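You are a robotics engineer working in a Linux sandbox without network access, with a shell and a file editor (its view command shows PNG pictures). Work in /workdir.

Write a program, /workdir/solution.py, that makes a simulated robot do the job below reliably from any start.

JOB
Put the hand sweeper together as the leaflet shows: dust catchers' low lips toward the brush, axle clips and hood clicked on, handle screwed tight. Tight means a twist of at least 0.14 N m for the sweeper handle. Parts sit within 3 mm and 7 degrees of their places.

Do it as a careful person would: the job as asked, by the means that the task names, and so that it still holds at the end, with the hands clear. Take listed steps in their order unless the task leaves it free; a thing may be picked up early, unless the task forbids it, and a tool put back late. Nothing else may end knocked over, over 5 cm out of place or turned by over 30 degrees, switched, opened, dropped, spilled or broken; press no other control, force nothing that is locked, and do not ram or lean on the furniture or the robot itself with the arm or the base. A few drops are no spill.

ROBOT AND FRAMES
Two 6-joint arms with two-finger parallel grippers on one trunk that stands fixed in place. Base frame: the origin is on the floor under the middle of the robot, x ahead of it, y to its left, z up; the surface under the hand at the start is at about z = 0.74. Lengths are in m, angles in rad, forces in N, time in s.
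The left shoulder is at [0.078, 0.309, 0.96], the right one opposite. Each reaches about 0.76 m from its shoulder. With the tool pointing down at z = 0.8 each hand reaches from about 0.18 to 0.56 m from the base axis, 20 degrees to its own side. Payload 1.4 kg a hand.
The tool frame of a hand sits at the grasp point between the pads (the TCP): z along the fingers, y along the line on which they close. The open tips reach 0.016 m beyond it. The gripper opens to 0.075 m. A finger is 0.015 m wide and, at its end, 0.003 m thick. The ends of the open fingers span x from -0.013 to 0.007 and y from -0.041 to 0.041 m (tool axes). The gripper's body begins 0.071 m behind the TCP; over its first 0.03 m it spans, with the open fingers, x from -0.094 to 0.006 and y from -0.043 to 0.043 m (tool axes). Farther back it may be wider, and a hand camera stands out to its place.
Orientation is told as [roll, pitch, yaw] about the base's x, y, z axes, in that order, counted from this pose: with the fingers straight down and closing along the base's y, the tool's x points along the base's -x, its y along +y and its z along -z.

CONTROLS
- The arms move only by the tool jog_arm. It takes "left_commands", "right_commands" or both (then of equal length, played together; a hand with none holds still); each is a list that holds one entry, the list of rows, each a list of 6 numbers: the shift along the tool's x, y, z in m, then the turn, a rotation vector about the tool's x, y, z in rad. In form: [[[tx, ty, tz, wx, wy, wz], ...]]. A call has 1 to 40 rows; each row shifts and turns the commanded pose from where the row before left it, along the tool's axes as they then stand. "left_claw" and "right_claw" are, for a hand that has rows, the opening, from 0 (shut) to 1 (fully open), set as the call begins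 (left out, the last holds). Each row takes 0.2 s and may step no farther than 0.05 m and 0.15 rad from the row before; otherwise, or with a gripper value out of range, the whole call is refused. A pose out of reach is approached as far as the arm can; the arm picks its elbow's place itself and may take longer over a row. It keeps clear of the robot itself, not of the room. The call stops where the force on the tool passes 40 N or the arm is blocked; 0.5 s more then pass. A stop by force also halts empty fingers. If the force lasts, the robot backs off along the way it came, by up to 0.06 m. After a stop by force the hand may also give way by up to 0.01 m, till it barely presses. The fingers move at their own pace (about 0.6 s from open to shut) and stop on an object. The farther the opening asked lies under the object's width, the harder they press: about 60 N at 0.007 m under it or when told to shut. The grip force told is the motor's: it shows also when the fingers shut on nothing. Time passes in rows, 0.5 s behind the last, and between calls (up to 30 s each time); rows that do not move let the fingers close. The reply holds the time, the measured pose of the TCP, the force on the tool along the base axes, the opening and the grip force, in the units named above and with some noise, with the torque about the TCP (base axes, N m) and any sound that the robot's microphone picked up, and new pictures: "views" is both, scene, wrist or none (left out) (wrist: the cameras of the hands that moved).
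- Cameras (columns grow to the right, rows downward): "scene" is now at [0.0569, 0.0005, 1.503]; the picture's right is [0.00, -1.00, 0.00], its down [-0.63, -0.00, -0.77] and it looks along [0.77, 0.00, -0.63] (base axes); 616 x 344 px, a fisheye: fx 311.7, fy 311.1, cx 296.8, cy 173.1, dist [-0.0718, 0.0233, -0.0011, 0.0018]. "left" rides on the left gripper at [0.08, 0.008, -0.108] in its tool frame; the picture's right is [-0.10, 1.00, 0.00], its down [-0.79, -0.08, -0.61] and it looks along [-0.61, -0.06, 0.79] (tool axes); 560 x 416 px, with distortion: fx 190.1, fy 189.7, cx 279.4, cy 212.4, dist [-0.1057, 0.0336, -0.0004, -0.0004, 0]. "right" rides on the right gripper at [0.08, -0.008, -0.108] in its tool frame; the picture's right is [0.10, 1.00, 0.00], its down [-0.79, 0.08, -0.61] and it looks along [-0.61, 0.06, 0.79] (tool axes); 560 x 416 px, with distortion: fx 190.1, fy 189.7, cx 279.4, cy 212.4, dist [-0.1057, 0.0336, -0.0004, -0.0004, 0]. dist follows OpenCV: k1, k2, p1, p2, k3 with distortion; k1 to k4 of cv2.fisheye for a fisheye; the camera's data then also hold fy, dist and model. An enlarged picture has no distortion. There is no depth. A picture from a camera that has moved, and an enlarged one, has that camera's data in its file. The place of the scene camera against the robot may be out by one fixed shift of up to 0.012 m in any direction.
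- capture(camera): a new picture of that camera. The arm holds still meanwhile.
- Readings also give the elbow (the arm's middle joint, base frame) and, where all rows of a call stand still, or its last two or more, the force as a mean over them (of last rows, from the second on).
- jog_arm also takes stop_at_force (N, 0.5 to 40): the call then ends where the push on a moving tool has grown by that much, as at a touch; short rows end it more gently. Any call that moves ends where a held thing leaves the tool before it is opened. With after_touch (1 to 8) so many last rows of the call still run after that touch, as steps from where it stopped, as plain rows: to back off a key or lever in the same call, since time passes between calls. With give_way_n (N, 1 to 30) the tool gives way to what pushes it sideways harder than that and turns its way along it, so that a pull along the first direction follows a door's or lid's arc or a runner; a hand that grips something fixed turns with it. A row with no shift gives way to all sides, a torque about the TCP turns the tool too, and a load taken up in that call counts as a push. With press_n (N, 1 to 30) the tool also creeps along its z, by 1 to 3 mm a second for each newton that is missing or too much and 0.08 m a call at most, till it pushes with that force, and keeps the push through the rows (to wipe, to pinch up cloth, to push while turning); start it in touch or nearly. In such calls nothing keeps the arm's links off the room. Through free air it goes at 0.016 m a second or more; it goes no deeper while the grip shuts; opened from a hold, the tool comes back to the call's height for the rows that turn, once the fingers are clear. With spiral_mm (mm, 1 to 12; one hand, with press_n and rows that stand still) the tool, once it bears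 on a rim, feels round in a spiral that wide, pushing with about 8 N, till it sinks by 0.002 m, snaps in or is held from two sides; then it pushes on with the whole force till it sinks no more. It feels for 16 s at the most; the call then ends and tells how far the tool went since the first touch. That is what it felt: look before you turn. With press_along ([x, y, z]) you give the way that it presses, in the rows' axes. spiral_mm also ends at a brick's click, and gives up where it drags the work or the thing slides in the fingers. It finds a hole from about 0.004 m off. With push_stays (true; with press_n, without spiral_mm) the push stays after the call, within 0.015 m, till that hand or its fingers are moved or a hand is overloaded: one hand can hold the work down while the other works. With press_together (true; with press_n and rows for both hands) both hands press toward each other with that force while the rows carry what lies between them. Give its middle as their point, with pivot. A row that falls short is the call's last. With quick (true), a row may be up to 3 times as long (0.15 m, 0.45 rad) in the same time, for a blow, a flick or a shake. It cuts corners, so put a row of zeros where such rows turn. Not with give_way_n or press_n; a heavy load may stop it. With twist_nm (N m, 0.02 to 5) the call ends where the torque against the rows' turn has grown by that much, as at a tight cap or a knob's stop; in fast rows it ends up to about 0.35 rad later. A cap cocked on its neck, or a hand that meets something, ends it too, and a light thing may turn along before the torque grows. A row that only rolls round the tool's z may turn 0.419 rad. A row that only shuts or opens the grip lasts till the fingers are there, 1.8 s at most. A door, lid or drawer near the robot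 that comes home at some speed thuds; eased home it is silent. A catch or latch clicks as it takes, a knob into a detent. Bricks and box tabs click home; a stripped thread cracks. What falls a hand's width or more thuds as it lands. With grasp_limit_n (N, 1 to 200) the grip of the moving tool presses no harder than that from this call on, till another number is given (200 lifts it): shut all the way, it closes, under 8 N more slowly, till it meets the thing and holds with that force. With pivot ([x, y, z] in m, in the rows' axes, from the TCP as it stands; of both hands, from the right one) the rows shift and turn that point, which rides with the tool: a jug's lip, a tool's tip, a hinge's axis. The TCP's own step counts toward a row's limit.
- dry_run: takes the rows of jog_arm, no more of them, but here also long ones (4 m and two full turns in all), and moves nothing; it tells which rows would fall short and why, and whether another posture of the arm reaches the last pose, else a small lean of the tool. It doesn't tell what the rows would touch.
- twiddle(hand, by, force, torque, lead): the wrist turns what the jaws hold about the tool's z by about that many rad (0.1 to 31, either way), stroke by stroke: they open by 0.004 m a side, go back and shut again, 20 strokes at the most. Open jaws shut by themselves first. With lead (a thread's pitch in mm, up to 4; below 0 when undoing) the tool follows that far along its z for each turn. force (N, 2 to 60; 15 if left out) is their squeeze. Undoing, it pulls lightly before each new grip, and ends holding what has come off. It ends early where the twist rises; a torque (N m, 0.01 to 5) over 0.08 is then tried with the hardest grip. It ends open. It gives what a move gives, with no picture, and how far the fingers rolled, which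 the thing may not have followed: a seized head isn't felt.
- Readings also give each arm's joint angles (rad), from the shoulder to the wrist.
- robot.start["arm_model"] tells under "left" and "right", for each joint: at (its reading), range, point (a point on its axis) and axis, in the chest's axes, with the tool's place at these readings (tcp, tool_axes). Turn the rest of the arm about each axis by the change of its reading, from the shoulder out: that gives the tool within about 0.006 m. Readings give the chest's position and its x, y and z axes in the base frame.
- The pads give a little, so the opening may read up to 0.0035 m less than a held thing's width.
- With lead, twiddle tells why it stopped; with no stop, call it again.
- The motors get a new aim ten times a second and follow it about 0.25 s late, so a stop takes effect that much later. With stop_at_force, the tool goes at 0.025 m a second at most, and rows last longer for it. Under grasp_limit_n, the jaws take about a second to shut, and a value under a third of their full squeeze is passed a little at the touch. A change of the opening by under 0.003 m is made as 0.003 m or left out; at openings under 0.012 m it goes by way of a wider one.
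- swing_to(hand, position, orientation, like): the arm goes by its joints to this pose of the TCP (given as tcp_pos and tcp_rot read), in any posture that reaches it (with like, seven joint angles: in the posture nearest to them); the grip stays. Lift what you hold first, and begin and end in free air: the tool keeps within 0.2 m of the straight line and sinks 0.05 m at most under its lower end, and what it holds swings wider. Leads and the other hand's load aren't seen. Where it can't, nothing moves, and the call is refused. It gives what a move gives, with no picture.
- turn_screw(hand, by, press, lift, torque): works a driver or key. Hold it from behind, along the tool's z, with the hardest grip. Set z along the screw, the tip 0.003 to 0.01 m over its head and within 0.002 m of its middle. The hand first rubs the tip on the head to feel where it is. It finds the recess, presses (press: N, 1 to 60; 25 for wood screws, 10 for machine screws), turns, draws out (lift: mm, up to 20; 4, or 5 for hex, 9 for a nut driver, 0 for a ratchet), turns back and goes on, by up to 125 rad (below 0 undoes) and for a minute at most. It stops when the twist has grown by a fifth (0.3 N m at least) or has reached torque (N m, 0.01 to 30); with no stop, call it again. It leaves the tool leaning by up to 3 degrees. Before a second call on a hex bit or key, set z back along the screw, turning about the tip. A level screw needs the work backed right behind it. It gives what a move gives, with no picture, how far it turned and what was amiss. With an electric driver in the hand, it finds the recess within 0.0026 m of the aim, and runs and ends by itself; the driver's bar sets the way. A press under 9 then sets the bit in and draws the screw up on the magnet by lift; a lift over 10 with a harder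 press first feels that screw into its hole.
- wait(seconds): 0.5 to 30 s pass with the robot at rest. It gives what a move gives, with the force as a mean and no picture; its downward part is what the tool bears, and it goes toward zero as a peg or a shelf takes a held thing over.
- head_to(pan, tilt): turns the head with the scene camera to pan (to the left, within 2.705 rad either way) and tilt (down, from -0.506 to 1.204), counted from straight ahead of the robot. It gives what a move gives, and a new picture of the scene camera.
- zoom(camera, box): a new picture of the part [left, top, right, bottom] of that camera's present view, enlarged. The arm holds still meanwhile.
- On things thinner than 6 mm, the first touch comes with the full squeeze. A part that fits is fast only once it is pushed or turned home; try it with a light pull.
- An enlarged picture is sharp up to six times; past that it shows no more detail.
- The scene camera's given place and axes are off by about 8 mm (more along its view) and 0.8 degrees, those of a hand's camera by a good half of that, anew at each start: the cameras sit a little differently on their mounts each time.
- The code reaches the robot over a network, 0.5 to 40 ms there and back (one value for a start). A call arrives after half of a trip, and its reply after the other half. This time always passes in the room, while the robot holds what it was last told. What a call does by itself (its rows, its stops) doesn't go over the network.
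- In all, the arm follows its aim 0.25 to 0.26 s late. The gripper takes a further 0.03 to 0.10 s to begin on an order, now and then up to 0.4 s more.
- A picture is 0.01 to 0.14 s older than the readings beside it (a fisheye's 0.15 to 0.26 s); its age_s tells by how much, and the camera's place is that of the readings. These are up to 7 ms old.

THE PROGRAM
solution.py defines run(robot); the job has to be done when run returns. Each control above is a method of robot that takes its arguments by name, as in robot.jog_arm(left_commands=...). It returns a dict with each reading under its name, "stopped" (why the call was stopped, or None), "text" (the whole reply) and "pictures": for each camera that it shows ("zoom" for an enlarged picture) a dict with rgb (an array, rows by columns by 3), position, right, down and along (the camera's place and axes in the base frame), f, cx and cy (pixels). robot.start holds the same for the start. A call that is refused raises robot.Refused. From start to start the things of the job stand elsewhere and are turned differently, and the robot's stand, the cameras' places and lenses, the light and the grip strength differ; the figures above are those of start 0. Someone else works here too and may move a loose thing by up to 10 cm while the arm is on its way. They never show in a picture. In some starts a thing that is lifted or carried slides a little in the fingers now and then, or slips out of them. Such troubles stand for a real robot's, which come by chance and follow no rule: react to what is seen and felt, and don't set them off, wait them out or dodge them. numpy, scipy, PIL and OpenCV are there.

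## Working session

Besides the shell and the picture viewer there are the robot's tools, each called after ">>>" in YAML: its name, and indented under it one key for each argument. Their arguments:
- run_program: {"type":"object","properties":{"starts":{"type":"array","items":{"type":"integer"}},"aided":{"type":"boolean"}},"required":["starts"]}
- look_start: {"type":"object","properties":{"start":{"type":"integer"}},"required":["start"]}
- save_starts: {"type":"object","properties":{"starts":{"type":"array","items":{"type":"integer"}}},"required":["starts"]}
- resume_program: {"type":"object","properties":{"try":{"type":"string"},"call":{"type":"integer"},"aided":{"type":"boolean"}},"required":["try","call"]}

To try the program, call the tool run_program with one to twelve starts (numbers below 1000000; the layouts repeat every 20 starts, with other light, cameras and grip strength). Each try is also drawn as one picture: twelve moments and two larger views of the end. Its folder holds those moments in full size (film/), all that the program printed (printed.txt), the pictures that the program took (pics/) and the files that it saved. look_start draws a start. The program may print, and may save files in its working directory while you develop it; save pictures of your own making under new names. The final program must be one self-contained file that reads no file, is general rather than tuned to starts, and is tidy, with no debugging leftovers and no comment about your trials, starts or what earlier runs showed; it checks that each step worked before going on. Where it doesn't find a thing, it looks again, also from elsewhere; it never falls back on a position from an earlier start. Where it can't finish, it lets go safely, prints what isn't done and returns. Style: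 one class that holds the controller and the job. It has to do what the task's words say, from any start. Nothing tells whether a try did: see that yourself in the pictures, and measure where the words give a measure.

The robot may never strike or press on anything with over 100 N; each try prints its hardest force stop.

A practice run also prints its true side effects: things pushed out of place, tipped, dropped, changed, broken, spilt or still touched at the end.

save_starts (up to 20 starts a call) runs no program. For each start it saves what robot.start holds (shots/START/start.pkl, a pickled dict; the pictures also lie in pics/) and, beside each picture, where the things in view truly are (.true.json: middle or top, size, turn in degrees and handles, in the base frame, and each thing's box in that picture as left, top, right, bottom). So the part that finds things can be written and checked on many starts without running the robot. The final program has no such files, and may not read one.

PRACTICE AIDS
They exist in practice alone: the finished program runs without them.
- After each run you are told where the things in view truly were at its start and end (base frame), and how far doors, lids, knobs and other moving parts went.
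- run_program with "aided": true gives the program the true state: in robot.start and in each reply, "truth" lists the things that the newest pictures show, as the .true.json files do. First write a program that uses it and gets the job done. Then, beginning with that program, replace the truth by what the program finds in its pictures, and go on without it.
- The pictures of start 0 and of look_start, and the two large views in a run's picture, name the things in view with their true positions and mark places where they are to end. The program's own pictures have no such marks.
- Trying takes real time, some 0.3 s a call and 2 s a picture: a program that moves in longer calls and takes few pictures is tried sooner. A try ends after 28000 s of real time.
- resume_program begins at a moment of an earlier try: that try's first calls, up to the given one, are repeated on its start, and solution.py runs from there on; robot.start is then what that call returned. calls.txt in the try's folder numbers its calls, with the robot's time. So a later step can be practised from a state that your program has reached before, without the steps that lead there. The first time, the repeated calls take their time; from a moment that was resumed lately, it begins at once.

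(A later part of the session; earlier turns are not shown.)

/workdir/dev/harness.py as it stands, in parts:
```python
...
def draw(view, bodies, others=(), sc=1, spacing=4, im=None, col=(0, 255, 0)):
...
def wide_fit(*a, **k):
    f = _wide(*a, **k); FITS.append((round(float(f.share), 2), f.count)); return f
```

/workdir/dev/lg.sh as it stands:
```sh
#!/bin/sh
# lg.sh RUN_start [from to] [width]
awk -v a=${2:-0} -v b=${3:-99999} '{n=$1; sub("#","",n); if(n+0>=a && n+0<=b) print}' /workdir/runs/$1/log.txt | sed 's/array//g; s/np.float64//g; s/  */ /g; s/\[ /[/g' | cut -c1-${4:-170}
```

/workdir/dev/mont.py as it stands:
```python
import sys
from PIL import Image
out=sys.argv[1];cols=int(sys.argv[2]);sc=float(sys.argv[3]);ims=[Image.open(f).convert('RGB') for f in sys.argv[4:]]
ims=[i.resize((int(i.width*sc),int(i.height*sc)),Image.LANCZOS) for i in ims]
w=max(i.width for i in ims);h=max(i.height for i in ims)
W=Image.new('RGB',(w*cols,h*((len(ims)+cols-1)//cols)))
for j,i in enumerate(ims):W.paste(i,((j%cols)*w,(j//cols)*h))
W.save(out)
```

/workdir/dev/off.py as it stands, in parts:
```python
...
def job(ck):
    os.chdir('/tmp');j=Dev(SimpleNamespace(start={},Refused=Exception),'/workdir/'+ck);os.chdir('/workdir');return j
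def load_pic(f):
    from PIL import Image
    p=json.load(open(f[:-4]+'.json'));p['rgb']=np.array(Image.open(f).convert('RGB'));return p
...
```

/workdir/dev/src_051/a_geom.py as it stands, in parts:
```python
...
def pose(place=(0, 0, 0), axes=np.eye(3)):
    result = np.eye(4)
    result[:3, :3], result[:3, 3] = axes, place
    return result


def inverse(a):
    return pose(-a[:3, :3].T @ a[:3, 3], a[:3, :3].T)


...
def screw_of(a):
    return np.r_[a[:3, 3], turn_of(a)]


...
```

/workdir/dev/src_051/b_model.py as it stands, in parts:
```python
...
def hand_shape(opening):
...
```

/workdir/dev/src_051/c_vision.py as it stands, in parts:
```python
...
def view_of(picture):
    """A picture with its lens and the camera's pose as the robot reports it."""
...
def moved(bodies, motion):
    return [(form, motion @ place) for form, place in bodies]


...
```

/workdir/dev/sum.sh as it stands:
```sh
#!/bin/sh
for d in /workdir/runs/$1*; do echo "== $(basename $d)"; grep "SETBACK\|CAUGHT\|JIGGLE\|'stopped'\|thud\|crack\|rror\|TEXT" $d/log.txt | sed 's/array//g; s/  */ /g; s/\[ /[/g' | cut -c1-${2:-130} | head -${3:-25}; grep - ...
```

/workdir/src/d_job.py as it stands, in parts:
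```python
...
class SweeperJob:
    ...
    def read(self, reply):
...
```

>>> run_program:
  starts: [1028,1029,1030,1031,1032,1033,1034,1036,1039,1058,1042,1078]

```text
start 1028: the program ran to its end; ended at 991 s after 533 calls; force stops 0; side effects: none; picture: runs/058_start1028/film.png
truly, at the start (base frame, m): brush roller middle [0.352, -0.117, 0.769], turned 0.0 degrees; sweeper wheel middle [0.361, 0.238, 0.769], turned 0.0 degrees; sweeper wheel middle [0.362, 0.178, 0.769], turned 0.0 degrees; sweeper wheel middle [0.362, 0.118, 0.769], turned 0.0 degrees; sweeper wheel middle [0.362, 0.058, 0.769], turned 0.0 degrees; brush comb middle [0.417, -0.117, 0.769], turned -90.0 degrees; brush comb middle [0.457, -0.117, 0.769], turned -90.0 degrees; dust catcher middle [0.322, 0.378, 0.772], turned -104.0 degrees; dust catcher middle [0.415, 0.454, 0.772], turned 92.0 degrees; axle clip middle [0.564, -0.134, 0.759], turned 45.0 degrees; axle clip middle [0.619, 0.034, 0.753], turned -8.0 degrees; sweeper hood middle [0.544, 0.423, 0.777], turned -90.0 degrees; sweeper handle middle [0.597, -0.217, 0.82], turned -90.0 degrees; sweeper work board middle [0.472, 0.148, 0.756], turned -90.0 degrees; sweeper frame middle [0.512, 0.148, 0.766], turned -90.0 degrees
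truly, at the end (base frame, m): axle clip middle [0.513, 0.23, 0.788], turned 90.0 degrees; axle clip middle [0.512, 0.068, 0.788], turned -90.0 degrees; sweeper hood middle [0.512, 0.149, 0.799], turned -90.0 degrees; sweeper handle middle [0.512, 0.149, 0.883], turned -45.0 degrees
The handle is tight with a twist of 0.35 N m.
The sweeper is put together.

start 1029: the program ran to its end; ended at 929 s after 518 calls; force stops 0; side effects: none; picture: runs/058_start1029/film.png
truly, at the start (base frame, m): brush roller middle [0.352, -0.117, 0.769], turned 0.0 degrees; sweeper wheel middle [0.361, 0.238, 0.769], turned 0.0 degrees; sweeper wheel middle [0.362, 0.178, 0.769], turned 0.0 degrees; sweeper wheel middle [0.362, 0.118, 0.769], turned 0.0 degrees; sweeper wheel middle [0.362, 0.058, 0.769], turned 0.0 degrees; brush comb middle [0.417, -0.117, 0.769], turned -90.0 degrees; brush comb middle [0.457, -0.117, 0.769], turned -90.0 degrees; dust catcher middle [0.326, 0.475, 0.772], turned -75.0 degrees; dust catcher middle [0.422, 0.423, 0.772], turned -90.0 degrees; axle clip middle [0.507, -0.097, 0.768], turned 0.0 degrees; axle clip middle [0.615, -0.076, 0.753], turned -33.0 degrees; sweeper hood middle [0.544, 0.423, 0.777], turned -90.0 degrees; sweeper handle middle [0.597, -0.217, 0.82], turned -90.0 degrees; sweeper work board middle [0.472, 0.148, 0.756], turned -90.0 degrees; sweeper frame middle [0.512, 0.148, 0.766], turned -90.0 degrees
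truly, at the end (base frame, m): dust catcher middle [0.563, 0.149, 0.776], turned 90.0 degrees; dust catcher middle [0.462, 0.148, 0.776], turned -90.0 degrees; sweeper hood middle [0.512, 0.149, 0.799], turned -90.0 degrees; sweeper handle middle [0.512, 0.149, 0.883], turned -31.0 degrees
The handle is tight with a twist of 0.30 N m.
The sweeper is put together.

start 1030: the program ran to its end; ended at 1035 s after 537 calls; force stops 0; side effects: none; picture: runs/058_start1030/film.png
truly, at the start (base frame, m): brush roller middle [0.302, -0.167, 0.769], turned 0.0 degrees; sweeper wheel middle [0.312, 0.188, 0.769], turned 0.0 degrees; sweeper wheel middle [0.312, 0.128, 0.769], turned 0.0 degrees; sweeper wheel middle [0.312, 0.068, 0.769], turned 0.0 degrees; sweeper wheel middle [0.312, 0.008, 0.769], turned 0.0 degrees; brush comb middle [0.367, -0.167, 0.769], turned -90.0 degrees; brush comb middle [0.407, -0.167, 0.769], turned -90.0 degrees; dust catcher middle [0.3, 0.373, 0.772], turned -90.0 degrees; dust catcher middle [0.372, 0.373, 0.772], turned -90.0 degrees; axle clip middle [0.457, -0.147, 0.768], turned 0.0 degrees; axle clip middle [0.434, -0.042, 0.753], turned 89.0 degrees; sweeper hood middle [0.494, 0.373, 0.777], turned -90.0 degrees; sweeper handle middle [0.547, -0.267, 0.82], turned -90.0 degrees; sweeper work board middle [0.422, 0.098, 0.756], turned -90.0 degrees; sweeper frame middle [0.462, 0.098, 0.766], turned -90.0 degrees
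truly, at the end (base frame, m): dust catcher middle [0.513, 0.098, 0.776], turned 90.0 degrees; dust catcher middle [0.411, 0.098, 0.776], turned -90.0 degrees; sweeper hood middle [0.462, 0.099, 0.799], turned -90.0 degrees; sweeper handle middle [0.462, 0.099, 0.883], turned -59.0 degrees
The handle is tight with a twist of 0.47 N m.
The sweeper is put together.

start 1031: the program ran to its end; ended at 113 s after 37 calls; force stops 0; side effects: none; picture: runs/058_start1031/film.png
truly, at the start (base frame, m): brush roller middle [0.352, -0.167, 0.769], turned 0.0 degrees; sweeper wheel middle [0.362, 0.188, 0.769], turned 0.0 degrees; sweeper wheel middle [0.362, 0.128, 0.769], turned 0.0 degrees; sweeper wheel middle [0.362, 0.068, 0.769], turned 0.0 degrees; sweeper wheel middle [0.362, 0.008, 0.769], turned 0.0 degrees; brush comb middle [0.417, -0.167, 0.769], turned -90.0 degrees; brush comb middle [0.457, -0.167, 0.769], turned -90.0 degrees; dust catcher middle [0.35, 0.373, 0.772], turned -90.0 degrees; dust catcher middle [0.422, 0.373, 0.772], turned -90.0 degrees; axle clip middle [0.507, -0.147, 0.768], turned 0.0 degrees; axle clip middle [0.548, -0.049, 0.753], turned -97.0 degrees; sweeper hood middle [0.547, 0.443, 0.777], turned 94.0 degrees; sweeper handle middle [0.597, -0.267, 0.82], turned -90.0 degrees; sweeper work board middle [0.472, 0.098, 0.756], turned -90.0 degrees; sweeper frame middle [0.512, 0.098, 0.766], turned -90.0 degrees
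truly, at the end (base frame, m): brush roller middle [0.352, -0.167, 0.769], turned 0.0 degrees; sweeper wheel middle [0.362, 0.188, 0.769], turned 0.0 degrees; sweeper wheel middle [0.362, 0.128, 0.769], turned 0.0 degrees; sweeper wheel middle [0.362, 0.068, 0.769], turned 0.0 degrees; sweeper wheel middle [0.362, 0.008, 0.769], turned 0.0 degrees; brush comb middle [0.417, -0.167, 0.769], turned -90.0 degrees; brush comb middle [0.457, -0.167, 0.769], turned -90.0 degrees; dust catcher middle [0.35, 0.373, 0.772], turned -90.0 degrees; dust catcher middle [0.422, 0.373, 0.772], turned -90.0 degrees; axle clip middle [0.507, -0.147, 0.768], turned 0.0 degrees; axle clip middle [0.548, -0.049, 0.753], turned -97.0 degrees; sweeper hood middle [0.547, 0.443, 0.777], turned 94.0 degrees; sweeper handle middle [0.597, -0.267, 0.82], turned -90.0 degrees
Not done: wheel, wheel, wheel, wheel, brush comb, brush comb, brush roller, handle, hood, dust catcher, dust catcher, axle clip, axle clip ().

start 1032: the program ran to its end; ended at 976 s after 510 calls; force stops 0; side effects: none; picture: runs/058_start1032/film.png
truly, at the start (base frame, m): brush roller middle [0.302, -0.117, 0.769], turned 0.0 degrees; sweeper wheel middle [0.312, 0.238, 0.769], turned 0.0 degrees; sweeper wheel middle [0.312, 0.178, 0.769], turned 0.0 degrees; sweeper wheel middle [0.312, 0.118, 0.769], turned 0.0 degrees; sweeper wheel middle [0.312, 0.058, 0.769], turned 0.0 degrees; brush comb middle [0.367, -0.117, 0.769], turned -90.0 degrees; brush comb middle [0.407, -0.117, 0.769], turned -90.0 degrees; dust catcher middle [0.289, 0.507, 0.772], turned -92.0 degrees; dust catcher middle [0.372, 0.423, 0.772], turned -90.0 degrees; axle clip middle [0.258, -0.01,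 0.75], turned -180.0 degrees; axle clip middle [0.507, -0.097, 0.768], turned 0.0 degrees; sweeper hood middle [0.494, 0.423, 0.777], turned -90.0 degrees; sweeper handle middle [0.547, -0.217, 0.82], turned -90.0 degrees; hand sweeper leaflet middle [0.72, -0.101, 0.873], turned -85.0 degrees; sweeper work board middle [0.422, 0.148, 0.756], turned -90.0 degrees; sweeper frame middle [0.462, 0.148, 0.766], turned -90.0 degrees
truly, at the end (base frame, m): dust catcher middle [0.513, 0.148, 0.776], turned 90.0 degrees; dust catcher middle [0.412, 0.148, 0.776], turned -90.0 degrees; sweeper hood middle [0.462, 0.149, 0.799], turned -90.0 degrees; sweeper handle middle [0.462, 0.149, 0.883], turned -46.0 degrees
The handle is tight with a twist of 0.41 N m.
The sweeper is put together.

start 1033: the program ran to its end; ended at 888 s after 480 calls; force stops 0; side effects: none; picture: runs/058_start1033/film.png
truly, at the start (base frame, m): brush roller middle [0.302, -0.167, 0.769], turned 0.0 degrees; sweeper wheel middle [0.312, 0.188, 0.769], turned 0.0 degrees; sweeper wheel middle [0.312, 0.128, 0.769], turned 0.0 degrees; sweeper wheel middle [0.312, 0.068, 0.769], turned 0.0 degrees; sweeper wheel middle [0.312, 0.008, 0.769], turned 0.0 degrees; brush comb middle [0.367, -0.167, 0.769], turned -90.0 degrees; brush comb middle [0.407, -0.167, 0.769], turned -90.0 degrees; dust catcher middle [0.293, 0.391, 0.772], turned 83.0 degrees; dust catcher middle [0.372, 0.373, 0.772], turned -90.0 degrees; axle clip middle [0.457, -0.147, 0.768], turned 0.0 degrees; axle clip middle [0.541, -0.124, 0.753], turned -160.0 degrees; sweeper hood middle [0.537, 0.445, 0.775], turned -81.0 degrees; sweeper handle middle [0.547, -0.267, 0.82], turned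 -90.0 degrees; hand sweeper leaflet middle [0.72, -0.172, 0.873], turned -89.0 degrees; sweeper frame middle [0.462, 0.098, 0.766], turned -90.0 degrees; sweeper work board middle [0.422, 0.098, 0.756], turned -90.0 degrees
truly, at the end (base frame, m): sweeper wheel middle [0.499, 0.192, 0.77], turned 0.0 degrees; axle clip middle [0.463, 0.18, 0.788], turned -90.0 degrees; sweeper hood middle [0.462, 0.099, 0.799], turned -90.0 degrees; sweeper handle middle [0.462, 0.099, 0.883], turned -59.0 degrees
The handle is tight with a twist of 0.29 N m.
The sweeper is put together.

start 1034: the program ran to its end; ended at 1003 s after 536 calls; force stops 0; side effects: none; picture: runs/058_start1034/film.png
truly, at the start (base frame, m): brush roller middle [0.352, -0.117, 0.769], turned 0.0 degrees; sweeper wheel middle [0.362, 0.238, 0.769], turned 0.0 degrees; sweeper wheel middle [0.362, 0.178, 0.769], turned 0.0 degrees; sweeper wheel middle [0.362, 0.118, 0.769], turned 0.0 degrees; sweeper wheel middle [0.362, 0.058, 0.769], turned 0.0 degrees; brush comb middle [0.417, -0.117, 0.769], turned -90.0 degrees; brush comb middle [0.457, -0.117, 0.769], turned -90.0 degrees; dust catcher middle [0.323, 0.364, 0.772], turned 69.0 degrees; dust catcher middle [0.422, 0.423, 0.772], turned -90.0 degrees; axle clip middle [0.525, -0.048, 0.759], turned 17.0 degrees; axle clip middle [0.615, -0.058, 0.753], turned 2.0 degrees; sweeper hood middle [0.542, 0.484, 0.777], turned 88.0 degrees; sweeper handle middle [0.597, -0.217, 0.82], turned -90.0 degrees; sweeper work board middle [0.472, 0.148, 0.756], turned -90.0 degrees; sweeper frame middle [0.512, 0.148, 0.766], turned -90.0 degrees
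truly, at the end (base frame, m): axle clip middle [0.512, 0.067, 0.788], turned 90.0 degrees; axle clip middle [0.513, 0.229, 0.788], turned -90.0 degrees; sweeper hood middle [0.512, 0.148, 0.799], turned 90.0 degrees; sweeper handle middle [0.512, 0.148, 0.883], turned -30.0 degrees
The handle is tight with a twist of 0.35 N m.
The sweeper is put together.

start 1036: the program ran to its end; ended at 1185 s after 643 calls; force stops 0; side effects: none; picture: runs/058_start1036/film.png
truly, at the start (base frame, m): brush roller middle [0.352, -0.167, 0.769], turned 0.0 degrees; sweeper wheel middle [0.361, 0.188, 0.769], turned 0.0 degrees; sweeper wheel middle [0.362, 0.128, 0.769], turned 0.0 degrees; sweeper wheel middle [0.362, 0.068, 0.769], turned 0.0 degrees; sweeper wheel middle [0.362, 0.008, 0.769], turned 0.0 degrees; brush comb middle [0.417, -0.167, 0.769], turned -90.0 degrees; brush comb middle [0.457, -0.167, 0.769], turned -90.0 degrees; dust catcher middle [0.35, 0.373, 0.772], turned -90.0 degrees; dust catcher middle [0.422, 0.373, 0.772], turned -90.0 degrees; axle clip middle [0.482, -0.042, 0.753], turned -89.0 degrees; axle clip middle [0.541, -0.134, 0.753], turned -60.0 degrees; sweeper hood middle [0.587, 0.429, 0.777], turned 16.0 degrees; sweeper handle middle [0.597, -0.267, 0.82], turned -90.0 degrees; sweeper work board middle [0.472, 0.098, 0.756], turned -90.0 degrees; sweeper frame middle [0.512, 0.098, 0.766], turned -90.0 degrees
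truly, at the end (base frame, m): sweeper hood middle [0.512, 0.098, 0.799], turned -90.0 degrees; sweeper handle middle [0.512, 0.098, 0.883], turned -60.0 degrees
The handle is tight with a twist of 0.85 N m.
The sweeper is put together.

start 1039: the program ran to its end; ended at 909 s after 488 calls; force stops 0; side effects: none; picture: runs/058_start1039/film.png
truly, at the start (base frame, m): brush roller middle [0.302, -0.167, 0.769], turned 0.0 degrees; sweeper wheel middle [0.311, 0.188, 0.769], turned 0.0 degrees; sweeper wheel middle [0.312, 0.128, 0.769], turned 0.0 degrees; sweeper wheel middle [0.312, 0.068, 0.769], turned 0.0 degrees; sweeper wheel middle [0.312, 0.008, 0.769], turned 0.0 degrees; brush comb middle [0.367, -0.167, 0.769], turned -90.0 degrees; brush comb middle [0.407, -0.167, 0.769], turned -90.0 degrees; dust catcher middle [0.3, 0.373, 0.772], turned -90.0 degrees; dust catcher middle [0.372, 0.373, 0.772], turned -90.0 degrees; axle clip middle [0.457, -0.147, 0.768], turned 0.0 degrees; axle clip middle [0.553, -0.166, 0.753], turned -148.0 degrees; sweeper hood middle [0.519, 0.411, 0.777], turned -83.0 degrees; sweeper handle middle [0.547, -0.267, 0.82], turned -90.0 degrees; sweeper work board middle [0.422, 0.098, 0.756], turned -90.0 degrees; sweeper frame middle [0.462, 0.098, 0.766], turned -90.0 degrees
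truly, at the end (base frame, m): dust catcher middle [0.513, 0.098, 0.776], turned 90.0 degrees; dust catcher middle [0.411, 0.098, 0.776], turned -90.0 degrees; sweeper hood middle [0.462, 0.098, 0.799], turned -90.0 degrees; sweeper handle middle [0.462, 0.098, 0.883], turned -60.0 degrees
The handle is tight with a twist of 0.37 N m.
The sweeper is put together.

start 1058: the program ran to its end; ended at 1021 s after 539 calls; force stops 0; side effects: none; picture: runs/058_start1058/film.png
truly, at the start (base frame, m): brush roller middle [0.402, -0.117, 0.769], turned 0.0 degrees; sweeper wheel middle [0.411, 0.238, 0.769], turned 0.0 degrees; sweeper wheel middle [0.412, 0.178, 0.769], turned 0.0 degrees; sweeper wheel middle [0.412, 0.118, 0.769], turned 0.0 degrees; sweeper wheel middle [0.412, 0.058, 0.769], turned 0.0 degrees; brush comb middle [0.467, -0.117, 0.769], turned -90.0 degrees; brush comb middle [0.507, -0.117, 0.769], turned -90.0 degrees; dust catcher middle [0.374, 0.493, 0.772], turned -108.0 degrees; dust catcher middle [0.472, 0.423, 0.772], turned -90.0 degrees; axle clip middle [0.684, -0.043, 0.752], turned 8.0 degrees; axle clip middle [0.607, -0.097, 0.768], turned 0.0 degrees; sweeper hood middle [0.594, 0.423, 0.777], turned -90.0 degrees; sweeper handle middle [0.647, -0.217, 0.82], turned -90.0 degrees; sweeper work board middle [0.522, 0.148, 0.756], turned -90.0 degrees; sweeper frame middle [0.562, 0.148, 0.766], turned -90.0 degrees
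truly, at the end (base frame, m): dust catcher middle [0.511, 0.148, 0.776], turned -91.0 degrees; dust catcher middle [0.612, 0.148, 0.776], turned 89.0 degrees; sweeper hood middle [0.562, 0.148, 0.799], turned -90.0 degrees; sweeper handle middle [0.562, 0.148, 0.883], turned -30.0 degrees
The handle is tight with a twist of 0.40 N m.
The sweeper is put together.

start 1042: the program ran to its end; ended at 1180 s after 599 calls; force stops 0; side effects: none; picture: runs/058_start1042/film.png
truly, at the start (base frame, m): brush roller middle [0.402, -0.117, 0.769], turned 0.0 degrees; sweeper wheel middle [0.411, 0.238, 0.769], turned 0.0 degrees; sweeper wheel middle [0.412, 0.178, 0.769], turned 0.0 degrees; sweeper wheel middle [0.412, 0.118, 0.769], turned 0.0 degrees; sweeper wheel middle [0.412, 0.058, 0.769], turned 0.0 degrees; brush comb middle [0.467, -0.117, 0.769], turned -90.0 degrees; brush comb middle [0.507, -0.117, 0.769], turned -90.0 degrees; dust catcher middle [0.4, 0.423, 0.772], turned -90.0 degrees; dust catcher middle [0.472, 0.423, 0.772], turned -90.0 degrees; axle clip middle [0.566, -0.064, 0.759], turned -24.0 degrees; axle clip middle [0.661, -0.092, 0.753], turned -168.0 degrees; sweeper hood middle [0.594, 0.423, 0.777], turned -90.0 degrees; sweeper handle middle [0.647, -0.217, 0.82], turned -90.0 degrees; sweeper work board middle [0.522, 0.148, 0.756], turned -90.0 degrees; sweeper frame middle [0.562, 0.148, 0.766], turned -90.0 degrees
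truly, at the end (base frame, m): dust catcher middle [0.612, 0.149, 0.776], turned 90.0 degrees; dust catcher middle [0.512, 0.148, 0.776], turned -90.0 degrees; sweeper hood middle [0.562, 0.148, 0.799], turned -90.0 degrees; sweeper handle middle [0.562, 0.148, 0.883], turned -29.0 degrees
The handle is tight with a twist of 0.29 N m.
The sweeper is put together.

start 1078: the program ran to its end; ended at 1205 s after 697 calls; force stops 0; side effects: none; picture: runs/058_start1078/film.png
truly, at the start (base frame, m): brush roller middle [0.402, -0.117, 0.769], turned 0.0 degrees; sweeper wheel middle [0.411, 0.238, 0.769], turned 0.0 degrees; sweeper wheel middle [0.412, 0.178, 0.769], turned 0.0 degrees; sweeper wheel middle [0.412, 0.118, 0.769], turned 0.0 degrees; sweeper wheel middle [0.412, 0.058, 0.769], turned 0.0 degrees; brush comb middle [0.467, -0.117, 0.769], turned -90.0 degrees; brush comb middle [0.507, -0.117, 0.769], turned -90.0 degrees; dust catcher middle [0.374, 0.493, 0.772], turned -108.0 degrees; dust catcher middle [0.472, 0.423, 0.772], turned -90.0 degrees; axle clip middle [0.684, -0.043, 0.752], turned 8.0 degrees; axle clip middle [0.607, -0.097, 0.768], turned 0.0 degrees; sweeper hood middle [0.594, 0.423, 0.777], turned -90.0 degrees; sweeper handle middle [0.647, -0.217, 0.82], turned -90.0 degrees; sweeper work board middle [0.522, 0.148, 0.756], turned -90.0 degrees; sweeper frame middle [0.562, 0.148, 0.766], turned -90.0 degrees
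truly, at the end (base frame, m): dust catcher middle [0.511, 0.149, 0.776], turned -90.0 degrees; dust catcher middle [0.613, 0.148, 0.776], turned 90.0 degrees; sweeper hood middle [0.562, 0.148, 0.799], turned -90.0 degrees; sweeper handle middle [0.562, 0.148, 0.883], turned -32.0 degrees
The handle is tight with a twist of 0.36 N m.
The sweeper is put together.
```

```bash
cd /workdir && cp dev/final_051.py solution.py; dev/lg.sh 058_start1031 0 100 260; ls runs/058_start1031/ov runs/058_start1031/pics | tr '\n' ' '; dev/sum.sh 058 150 14 | grep -v "put together"
```

```text
#5 t5 spotted [('hood', ([74.93, 345.43, 0.2 , -0.07, 0.44, -175.76])), ('dust catcher', ([-121.88, 275.64, -0.37, 0.18, -0.08, 0.06])), ('dust catcher', ([-49.55, 275.68, -0.48, 0.2 , -0.29, 0.1 ])), ('axle clip', ([77.69, -136.7 , 5.2 , -96.45, -0.03, 172.62
#7 t40 SETBACK the left camera does not see its fingers
#7 t40 == checkpoint recover
#10 t42 spotted []
#12 t50 SETBACK the left camera does not see its fingers
#12 t50 == checkpoint recover
#15 t52 spotted []
#17 t63 SETBACK the left camera does not see its fingers
#17 t63 == checkpoint recover
#20 t64 spotted []
#22 t72 SETBACK the left camera does not see its fingers
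#22 t72 == checkpoint recover
#25 t74 spotted []
#27 t86 SETBACK the left camera does not see its fingers
#27 t86 == checkpoint recover
#30 t88 spotted []
#32 t96 SETBACK the left camera does not see its fingers
#32 t96 == checkpoint recover
#35 t98 spotted []
#37 t113 SETBACK the left camera does not see its fingers
#37 t113 cpu 120 offsets [([0., 0., 0., 0., 0., 0.]), ([0., 0., 0., 0., 0., 0.])] board [475.99 84.92 749. 0. 0. -0.04] lags [[[-8.0, -11.0, -8.0, -6.0, -6.0, -6.0], [9.0, 11.0, 8.0, 6.0, 6.0, 5.0]], [[-8.0, -10.0, -8.0, -6.0, -6.0, -5.0], [8.0, 11.0, 8.0, 6.0
runs/058_start1031/ov: 0004.jpg 0004.pkl 0005.jpg 0005.pkl 0007.jpg 0007.pkl 0009.jpg 0009.pkl 0010.jpg 0010.pkl 0012.jpg 0012.pkl 0014.jpg 0014.pkl 0015.jpg 0015.pkl 0017.jpg 0017.pkl 0019.jpg 0019.pkl 0020.jpg 0020.pkl 0022.jpg 0022.pkl 0024.jpg 0024.pkl 0025.jpg 0025.pkl 0027.jpg 0027.pkl 0029.jpg 0029.pkl 0030.jpg 0030.pkl 0032.jpg 0032.pkl 0034.jpg 0034.pkl 0035.jpg 0035.pkl 0037.jpg 0037.pkl  runs/058_start1031/pics: 000_left.json 000_left.png 000_right.json 000_right.png 000_scene.json 000_scene.png 003_scene.json 003_scene.png 004_zoom.json 004_zoom.png 005_zoom.json 005_zoom.png 008_zoom.json 008_zoom.png 009_scene.json 009_scene.png 010_zoom.json 010_zoom.png 011_zoom.json 011_zoom.png 014_zoom.json 014_zoom.png 015_scene.json 015_scene.png 016_zoom.json 016_zoom.png 017_zoom.json 017_zoom.png 020_zoom.json 020_zoom.png 021_scene.json 021_scene.png 022_zoom.json 022_zoom.png 023_zoom.json 023_zoom.png 026_zoom.json 026_zoom.png 027_scene.json 027_scene.png 028_zoom.json 028_zoom.png 029_zoom.json 029_zoom.png 032_zoom.json 032_zoom.png 033_scene.json 033_scene.png 034_zoom.json 034_zoom.png 035_zoom.json 035_zoom.png 038_zoom.json 038_zoom.png 039_scene.json 039_scene.png 040_zoom.json 040_zoom.png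 041_zoom.json 041_zoom.png 045_zoom.json 045_zoom.png == 058_start1028
== 058_start1029
 #184 jog_arm {'stopped': 'stopped in row 2 (left hand): the arm was blocked; the commanded pose is now the measured one'}
 #185 jog_arm {'stopped': 'stopped in row 6 (left hand): the arm was blocked; the commanded pose is now the measured one', 'heard': 'snap'}
== 058_start1030
#173 t312 SETBACK the axle clip lies otherwise than it seemed
#177 t329 SETBACK the axle clip lies otherwise than it seemed
 #190 jog_arm {'stopped': 'stopped in row 9 (right hand): the held thing left the tool; the commanded pose is now the measured one'}
#190 t358 SETBACK the right arm stopped: stopped in row 9 (right hand): the held thing left the tool; the commanded pose is now the measured one
#196 t369 SETBACK the axle clip lies otherwise than it seemed
#377 t704 CAUGHT brush comb r 40 from [-2.6 -3.2 23.1 -0.5 0.8 -0.1] to [1.9 3.5 14.4 0.6 0.1 0. ] push 3.5 [[-2.6, -3.2, -1.9], [-0.1, 0.5, 0.6], [0.
#387 t718 CAUGHT brush comb r 41 from [0.9 0.7 28.8 -0.1 -0.4 0.1] to [1.1 -0.8 15.4 -1.1 -0.3 0.2] push 3.5 [[1.6, 1.3, 3.2], [-0.4, -1.7, -4.9], [-0
== 058_start1031
#7 t40 SETBACK the left camera does not see its fingers
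#12 t50 SETBACK the left camera does not see its fingers
#17 t63 SETBACK the left camera does not see its fingers
#22 t72 SETBACK the left camera does not see its fingers
#27 t86 SETBACK the left camera does not see its fingers
#32 t96 SETBACK the left camera does not see its fingers
#37 t113 SETBACK the left camera does not see its fingers
Not done: wheel, wheel, wheel, wheel, brush comb, brush comb, brush roller, handle, hood, dust catcher, dust catcher, axle clip, axle clip ().
== 058_start1032
#157 t297 SETBACK the axle clip lies otherwise than it seemed
== 058_start1033
#223 t401 CAUGHT axle clip r 19 from [0.1 -0.2 21.8 0. 0.2 -0. ] to [0.5 0.1 5.7 -0.4 0.6 0. ] push 3.5 [[0.3, 0.2, 1.1], [0.2, -0.5, -3.2], [0.2, -0.
== 058_start1034
#204 t370 SETBACK the axle clip lies otherwise than it seemed
#208 t397 SETBACK the axle clip lies otherwise than it seemed
#257 t500 CAUGHT axle clip l 21 from [-1.1 0.8 18.5 0.7 -0.2 -0. ] to [1. -0.5 6.2 0.7 -0.1 -0.1] push 3.5 [[-1.0, 0.6, -1.4], [-1.0, 0.4, -0.4], [3.6
#291 t559 CAUGHT dust catcher l 30 from [-2.6 1. 38. 0.2 0.6 0.1] to [4.6 -0.6 23.3 0.1 -0.2 0.1] push 3.5 [[-2.6, 1.0, -0.0], [-0.6, 0.1, -0.9], [-0.
== 058_start1036
#196 t368 CAUGHT axle clip l 19 from [-0.3 0.1 20.2 -0. 0.4 0.1] to [5.7 -1. 6.4 0.1 0.2 0.1] push 3.5 [[-0.7, 0.3, -2.7], [-0.6, 0.3, 0.2], [-0.4, 0.
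#286 t509 CAUGHT dust catcher l 47 from [-2.3 1.5 36.8 1.1 -0. -0.1] to [1.1 2. 27.3 1.4 -0.5 -0.1] push 3.5 [[-2.3, 1.5, -1.2], [0.3, 0.8, -0.1], [2.
#332 t590 CAUGHT dust catcher l 10 from [-0.7 0.5 39.7 0.1 -0.1 0. ] to [2.3 0.5 22.5 0.7 -0. -0.1] push 3.5 [[0.2, 0.0, -0.0], [-0.1, 0.1, -0.4], [-1
#345 t606 CAUGHT dust catcher l 8 from [-0.4 0. 40.4 -0.5 0.4 0.1] to [-1.5 1. 22.8 0.1 1.4 0. ] push 3.5 [[-0.8, 0.7, -1.0], [0.6, -0.0, -0.6], [1.8,
#357 t621 CAUGHT dust catcher l 10 from [0.4 -0.3 40.9 0.2 -0.4 -0.1] to [1.3 0.1 22.7 0.8 0.3 -0.3] push 3.5 [[-0.3, 0.3, 0.4], [-0.7, 0.8, -0.5], [-
#377 t656 CAUGHT dust catcher l 9 from [-1.9 0.7 37.8 0.2 0.4 -0.1] to [-1.3 0.2 22.4 0.4 1. -0. ] push 3.5 [[-1.9, 0.7, -0.2], [-0.3, 0.3, 1.1], [1.6
#449 t770 CAUGHT brush comb r 52 from [-2.4 -2.2 26.2 -0.6 1.5 0.1] to [0.2 2.4 15.1 0.4 1.1 0.1] push 3.5 [[-1.7, -1.3, -0.8], [0.2, 0.9, 1.3], [0.5,
== 058_start1039
== 058_start1042
 #280 jog_arm {'stopped': 'stopped in row 2 (left hand): the arm was blocked; the commanded pose is now the measured one'}
 #281 jog_arm {'stopped': 'stopped in row 5 (left hand): the arm was blocked; the commanded pose is now the measured one', 'heard': 'snap'}
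 #454 jog_arm {'stopped': 'stopped in row 6 (left hand): the held thing left the tool; the commanded pose is now the measured one'}
#454 t868 SETBACK the left arm stopped: stopped in row 6 (left hand): the held thing left the tool; the commanded pose is now the measured one
== 058_start1058
#211 t392 SETBACK the axle clip lies otherwise than it seemed
== 058_start1078
#207 t376 SETBACK the axle clip lies otherwise than it seemed
#326 t591 CAUGHT dust catcher l 36 from [-3.8 0.6 36.6 0.5 0.7 -0.1] to [0.8 -0.5 21.8 0.6 0.4 -0.5] push 3.5 [[-3.8, 0.6, -1.4], [-0.2, 0.0, 0.1], [0
#339 t606 CAUGHT dust catcher l 36 from [-1.6 0.3 39.7 0. 0.4 -0.1] to [0.2 -0.8 17.8 0.1 0.9 -0.3] push 3.5 [[-2.7, 0.7, -2.0], [3.6, -1.1, 1.9], [2.
#351 t620 CAUGHT dust catcher l 36 from [-0.4 0.3 43.5 -0.1 -0.3 -0.1] to [0.3 1.3 22. 0.5 0.5 -0.1] push 3.5 [[1.4, -0.6, 1.6], [-0.4, -0.1, -2.3], [
#372 t645 CAUGHT dust catcher l 36 from [-2.7 0.6 36.6 -0.1 0.6 -0.2] to [-0.5 -1. 18.2 -0.2 0.8 -0.3] push 3.5 [[-2.7, 0.6, -1.4], [-2.1, 0.7, -4.6],
#386 t659 CAUGHT dust catcher l 37 from [-0.5 0.3 41.3 0.3 0. 0. ] to [3.6 2.7 23.2 1.3 -0.2 0.2] push 3.5 [[0.4, 0.0, 0.2], [-1.0, 0.2, -3.5], [-1.0,
#398 t673 CAUGHT dust catcher l 37 from [0.4 -0.2 43. 0.5 -0.3 -0.2] to [1.7 -1.5 19.5 0.4 0.4 -0.2] push 3.5 [[2.3, -0.7, 1.2], [1.1, -0.4, -0.4], [0
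#410 t688 CAUGHT dust catcher l 37 from [0.3 0.2 39.1 -0.7 -0. -0. ] to [5. 1.8 21.5 0.1 -0.2 -0.2] push 3.5 [[1.6, -0.2, -1.0], [1.1, -0.3, 1.0], [0.
#424 t702 CAUGHT dust catcher l 37 from [0.2 -0.2 41.3 0.7 -0.2 0.1] to [2.6 -2.7 18.1 0.4 0.1 -0.1] push 3.5 [[-0.3, -0.3, 0.5], [-1.8, -0.1, -2.9], 
#425 t705 SETBACK the dust catcher catches on the frame
#484 t808 CAUGHT dust catcher l 9 from [-0.1 -0.1 39.3 0.4 -0. -0. ] to [-0.9 -0.8 23.4 0.5 1. -0. ] push 3.5 [[3.0, -1.3, 1.0], [2.3, -1.1, 0.6], [0.
```

```bash
cd /workdir && python3 dev/mont.py /tmp/m.jpg 2 0.8 runs/058_start1031/ov/0007.jpg runs/058_start1031/pics/008_zoom.png runs/058_start1031/pics/000_left.png runs/058_start1039/pics/008_zoom.png; grep -h " mount " runs/04[4-9]*/log.txt runs/05[058]*/log.txt | sed 's/  */ /g' | awk '{print $4,$5,$6}' | tr -d '(),' | sort -k2 -n | head -24 | tr '\n' ';'; grep -h " mount " runs/04[4-9]*/log.txt runs/05[058]*/log.txt | wc -l; grep -n "def edge_samples" -A 150 solution.py | sed 's/^[0-9]*[-:]//' | head -175
```

```text
left 0.84 184;left 0.85 184;left 0.86 177;left 0.86 181;left 0.86 200;right 0.86 200;left 0.87 186;left 0.87 197;left 0.88 176;left 0.88 179;left 0.88 185;left 0.88 197;left 0.89 193;left 0.9 183;left 0.9 183;left 0.9 184;left 0.9 186;left 0.91 173;left 0.91 178;left 0.91 180;left 0.91 184;left 0.91 185;left 0.91 185;left 0.91 190;178
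def edge_samples(view, bodies, others, spacing=5.0, most=1500):
    """Points on the visible edges of bodies, with the change of colour expected across each."""
    eye, found = view.pose[:3, 3], []
    for form, place in bodies:
        a, b = carry(place, form.edges[:, 0]), carry(place, form.edges[:, 1])
        front = np.einsum('ekc,ec->ek', form.edges[:, 2:] @ place[:3, :3].T, eye - a) > 0
        wanted = np.where(form.smooth, front[:, 0] != front[:, 1], front.any(1))
        counts = np.linalg.norm(np.cross(unit(a - eye), unit(b - eye)), axis=1) * view.focal[0] / spacing
        counts = (counts + np.arange(len(a)) * 0.618 % 1).astype(int) * wanted
        edge = np.repeat(np.arange(len(a)), counts)
        share = (np.arange(len(edge)) - (np.cumsum(counts) - counts)[edge] + 0.5) / counts[edge]
        found.append(np.c_[a[edge] + share[:, None] * (b - a)[edge], unit(b - a)[edge],
                           np.where(form.smooth[edge], FACET, 0.5)])
    found = np.concatenate(found)
    local = carry(inverse(view.pose), found[:, :3])
    found = found[(local[:, 2] > 0.4 * np.linalg.norm(local, axis=1)) & inside(view, to_pixels(view, local))]
    if len(found) > 3 * most:
        found = found[np.linspace(0, len(found) - 1, 3 * most).astype(int)]
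    points, along = found[:, :3], found[:, 3:6]
    distance, sight = np.linalg.norm(points - eye, axis=1), unit(points - eye)
    aside = unit(np.cross(sight, along)) / view.focal[0]
    count = len(points)
    depth, normal, paint, _ = cast(list(bodies) + list(others), eye,
                                   unit(np.concatenate([sight + k * aside for k in (-0.1, 0.1, -1.5, 1.5)])))
    depth, paint, normal = depth.reshape(4, count), paint.reshape(4, count), normal.reshape(4, count, 3)
    change, beyond = colour_changes(paint[:2], normal[:2]), colour_changes(paint[2:], normal[2:])
    contrast = np.linalg.norm(change, axis=2).max(1)
    wide = (beyond * unit(change)).sum(2).max(1) > 0.6 * contrast
    good = ((np.abs(depth[:2].min(0) - distance) < found[:, 6] + distance / view.focal[0]) & (contrast > 0.12)
            & wide & (paint != UNKNOWN).all(0))
    pixels = pixels_of(view, points[good])
    tangent = unit(pixels_of(view, points[good] + 0.01 * along[good]) - pixels)
    across = tangent[:, ::-1] * [1, -1]
    across *= np.sign((across * (pixels_of(view, points[good] + aside[good]) - pixels)).sum(1))[:, None]
    return SimpleNamespace(points=points[good], pixels=pixels, across=across, change=unit(change[good]),
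                           weight=np.minimum(contrast[good] / 0.4, 1))


def edge_candidates(view, samples, reach, blur=0.8):
    """Offsets and strengths of the picture's edges along each sample's normal."""
    steps = np.arange(-reach - 1, reach + 1.01, 0.5)
    along = samples.across[:, ::-1] * [1, -1]
    line = samples.pixels[:, None] + steps[:, None] * samples.across[:, None]
    image = cv2.GaussianBlur(view.rgb, (0, 0), blur)
    colours = sum(colours_at(image, line + k * along[:, None]) for k in (-1.5, 0, 1.5)) / 3
    slope = np.einsum('nsc,nkc->nsk', colours[:, 2:] - colours[:, :-2], samples.change).max(2)
    left, mid, right = slope[:, :-2], slope[:, 1:-1], slope[:, 2:]
    relative = mid / (np.linalg.norm(colours[:, 2:-2], axis=2) + 40) * blur
    strength = np.where((mid > left) & (mid >= right) & (relative > 0.015),
                        relative / (np.abs(relative) + 0.06), 0)
    offset = steps[2:-2] + 0.25 * np.clip((left - right) / np.minimum(left - 2 * mid + right, -1e-6), -1, 1)
    best = np.argsort(-strength, axis=1)[:, :6]
    return np.take_along_axis(offset, best, 1), np.take_along_axis(strength, best, 1)


def pixel_motion(view, points, pivot):
    """How the pixels of points move with a small shift and turn along the axes of pivot."""
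    base, columns = pixels_of(view, points), []
    for k in range(6):
        nudge = pivot @ screw(np.eye(6)[k] * 0.01) @ inverse(pivot)
        columns.append((pixels_of(view, carry(nudge, points)) - base) / 0.01)
    return np.stack(columns, -1)


def moved(bodies, motion):
    return [(form, motion @ place) for form, place in bodies]


def rough_fit(view, bodies, others, pivot, spread, guesses=3):
    """Rigid motions of bodies, within spread, that lay their edges roughly on the picture's."""
    samples = edge_samples(view, bodies, others, 6.0)
    if len(samples.points) < 15:
        return [np.eye(4)]
    some = np.linspace(0, len(samples.points) - 1, min(len(samples.points), 350)).astype(int)
    motion = pixel_motion(view, samples.points[some], pivot) * spread
    flat = motion.reshape(-1, 6)
    sizes, ways = np.linalg.eigh(flat.T @ flat / len(some))
    sizes = np.sqrt(np.maximum(sizes, 1e-6))
    change = unit(samples.change[some].sum(1))
    wanted = (samples.across[some, :, None] * change[:, None]).reshape(-1, 6).astype(np.float32)
    chance = np.random.default_rng(0)
    found, width = np.zeros((1, 6)), np.ones(6)
    for blur, count, keep in ((5, 4000, 30), (3.5, 2000, 20), (2.2, 1500, 12), (1.4, 1200, 12)):
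        image = cv2.GaussianBlur(view.rgb, (0, 0), blur)
        scale = blur / 8 / (np.linalg.norm(image, axis=2, keepdims=True) + 40)
        slopes = np.dstack([cv2.Sobel(image, -1, 1, 0), cv2.Sobel(image, -1, 0, 1)]) * scale
        trials = np.r_[found, found[np.arange(count) % len(found)]
                       + (chance.normal(size=(count, 6)) * width) @ ways.T]
        at = np.rint(samples.pixels[some] + (trials @ flat.T).reshape(len(trials), -1, 2)).astype(int)
        at = np.clip(at, 0, view.size - 1)
        slope = np.einsum('knc,nc->kn', slopes[at[..., 1], at[..., 0]], wanted)
        score = (slope / (np.abs(slope) + 0.04)) @ samples.weight[some] / samples.weight[some].sum()
        order, found = np.argsort(0.002 * (trials ** 2).sum(1) - score), []
        for trial in trials[order[:400]]:
            if len(found) < keep and all(norm((trial - other) @ ways * sizes) > blur for other in found):
                found.append(trial)
        found, width = np.array(found), np.minimum(0.7, 0.5 * blur / sizes)
    return [pivot @ screw(trial * spread) @ inverse(pivot) for trial in found[:guesses]]


def match(candidates, expected, width):
    """The likeliest edge for each sample, as its offset and a weight."""
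    offset, strength = candidates
    worth = strength / (1 + ((offset - expected[:, None]) / width) ** 2) ** 2
    best = worth.argmax(1)[:, None]
    return np.take_along_axis(offset, best, 1)[:, 0], np.take_along_axis(worth, best, 1)[:, 0]


def fine_fit(views, bodies, others, pivot, spread, motion=np.eye(4), reaches=(6, 3), spacing=4.0):
    """The rigid motion of bodies that lays their edges on those of the pictures.

    spread is how far they may be from where they are given, along and about the axes of pivot.
    The result tells the motion, the share of the edges that were found, and the covariance that is left.
    """
    result = SimpleNamespace(motion=motion, share=0.0, count=0, doubt=np.diag(np.square(spread)))
    prior = np.diag(1 / np.square(spread))
    for reach in reaches:
        rows, weights, offsets, strengths = [], [], [], []
        for view in views:
            samples = edge_samples(view, moved(bodies, motion), others + view.hidden_by, spacing)
            if len(samples.points):
                rows.append(np.einsum('nck,nc->nk', pixel_motion(view, samples.points, motion @ pivot),
                                      samples.across))
                offset, strength = edge_candidates(view, samples, reach)
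                offsets.append(offset)
                strengths.append(strength)
                weights.append(samples.weight)
        if sum(map(len, rows)) < 8:
            return result
        rows, weights = np.concatenate(rows), np.concatenate(weights)
        candidates = np.concatenate(offsets), np.concatenate(strengths)
        so_far, step = screw_of(inverse(pivot) @ motion @ pivot), np.zeros(6)
        for width in np.geomspace(reach, 0.9, 9):
            offset, worth = match(candidates, rows @ step, width)
            weighted = rows.T * worth * weights / (1 + width)
            step = np.linalg.solve(weighted @ rows + prior, weighted @ offset - prior @ so_far)
        motion = screw(screw_of(motion @ pivot @ screw(step) @ inverse(pivot)))
        near = (np.abs(candidates[0] - (rows @ step)[:, None]) < 1.2) & (candidates[1] > 0.3)
        result = SimpleNamespace(motion=motion, share=near.any(1) @ weights / weights.sum(), count=len(rows),
                                 doubt=np.linalg.inv(weighted @ rows + prior))
    return result


def wide_fit(view, bodies, others, pivot, spread):
    """The best fit from several rough guesses."""
    guesses = [np.eye(4)] + rough_fit(view, bodies, others + view.hidden_by, pivot, spread)
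    best = max((fine_fit([view], bodies, others, pivot, spread, guess, (6,), 7.0) for guess in guesses),
               key=lambda fit: fit.share)
    return fine_fit([view], bodies, others, pivot, spread, best.motion, (5, 3))

Traceback (most recent call last):
  File "/workdir/dev/mont.py", line 3, in <module>
    out=sys.argv[1];cols=int(sys.argv[2]);sc=float(sys.argv[3]);ims=[Image.open(f).convert('RGB') for f in sys.argv[4:]]
                                                                     ~~~~~~~~~~^^^
FileNotFoundError: [Errno 2] No such file or directory: 'runs/058_start1039/pics/008_zoom.png'
```

View /tmp/m.jpg

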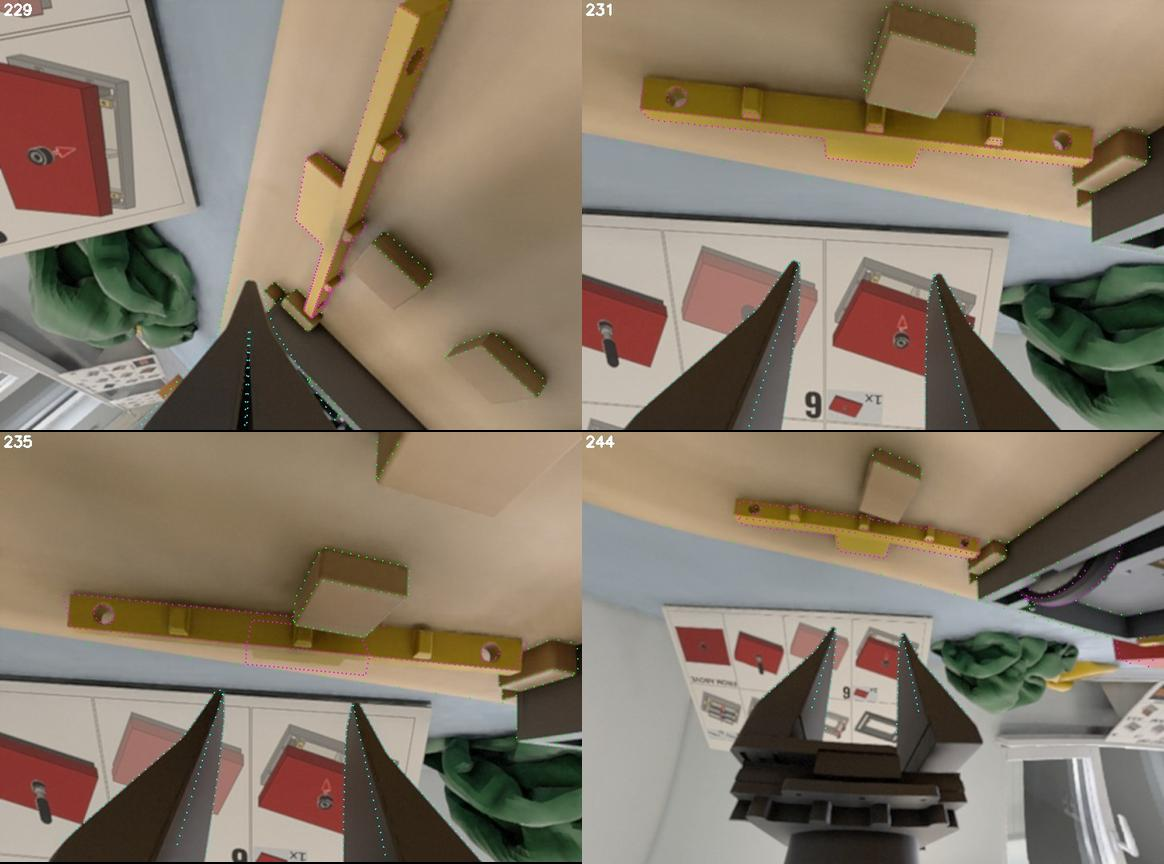

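```bash
cd /workdir && python3 dev/mont.py /tmp/m.jpg 2 0.7 runs/058_start1031/pics/008_zoom.png runs/058_start1031/pics/000_left.png && cat runs/058_start1031/pics/008_zoom.json | tr -d ' \n' | cut -c1-600; echo; cat > dev/mt.py <<'E'
exec(open('/workdir/dev/off.py').read())
def mount_case(run,side='left'):
    j=job(sorted(glob.glob(f'runs/{run}/ck/*.pkl'),key=lambda f:int(os.path.basename(f)[:-4]))[0])
    arm=getattr(j,side)
    fs=[f for f in sorted(glob.glob(f'runs/{run}/pics/*_zoom.png'))][2:4]
    v=view_of(load_pic(fs[side=='right']));v.pose=arm.told_mount
    return j,arm,v
if __name__=='__main__' and len(sys.argv)==1:
    j,arm,v=mount_case('058_start1031');print(arm.opening)
    H=[(hand_shape(round(arm.opening,1)),pose())]
    for sp in ([4,4,8,.3,.3,.3],[6,6,10,.6,.6,.6],[8,8,12,1,1,1]):
        f=wide_fit(v,H,[],arm.told_mount,sp);print(sp,f.share,f.count,screw_of(inverse(arm.told_mount)@inverse(f.motion)@arm.told_mount))
    f=wide_fit(v,H,[],arm.told_mount,[4,4,8,.3,.3,.3])
    im=draw(v,H,sc=1.3);im=draw(v,moved(H,f.motion),sc=1.3,im=im,col=(255,0,255));cv2.imwrite('/tmp/a.jpg',im)
E
python3 dev/mt.py && python3 dev/mont.py /tmp/m.jpg 2 0.8 /tmp/a.jpg runs/058_start1031/pics/000_left.png; grep -h " mount " runs/04[4-9]*/log.txt runs/05[058]*/log.txt | sed 's/.*) \[//; s/\]//' | python3 -c "
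import sys,numpy as np
a=np.array([l.split() for l in sys.stdin],float);print(a.std(0),np.abs(a).max(0))"
```

```text
{"position":[0.1493,0.4878,1.0979],"right":[0.0929,0.9957,0.0023],"down":[0.7838,-0.0745,0.6166],"along":[0.6141,-0.0554,-0.7873],"f":413.6,"cx":278.1,"cy":142.8,"age_s":0.018}

70.0
[4, 4, 8, 0.3, 0.3, 0.3] 0.0 0 [  1.47   1.86 -10.97   0.14   0.07   0.24]
[6, 6, 10, 0.6, 0.6, 0.6] 0.9404761904761905 168 [  1.78   2.14 -10.95   0.28  -0.03   0.32]
[8, 8, 12, 1, 1, 1] 0.9349112426035503 169 [  2.24   2.22 -10.87   0.32  -0.19   0.39]Traceback (most recent call last):
  File "<string>", line 3, in <module>
    a=np.array([l.split() for l in sys.stdin],float);print(a.std(0),np.abs(a).max(0))
ValueError: setting an array element with a sequence. The requested array has an inhomogeneous shape after 1 dimensions. The detected shape was (178,) + inhomogeneous part.
```

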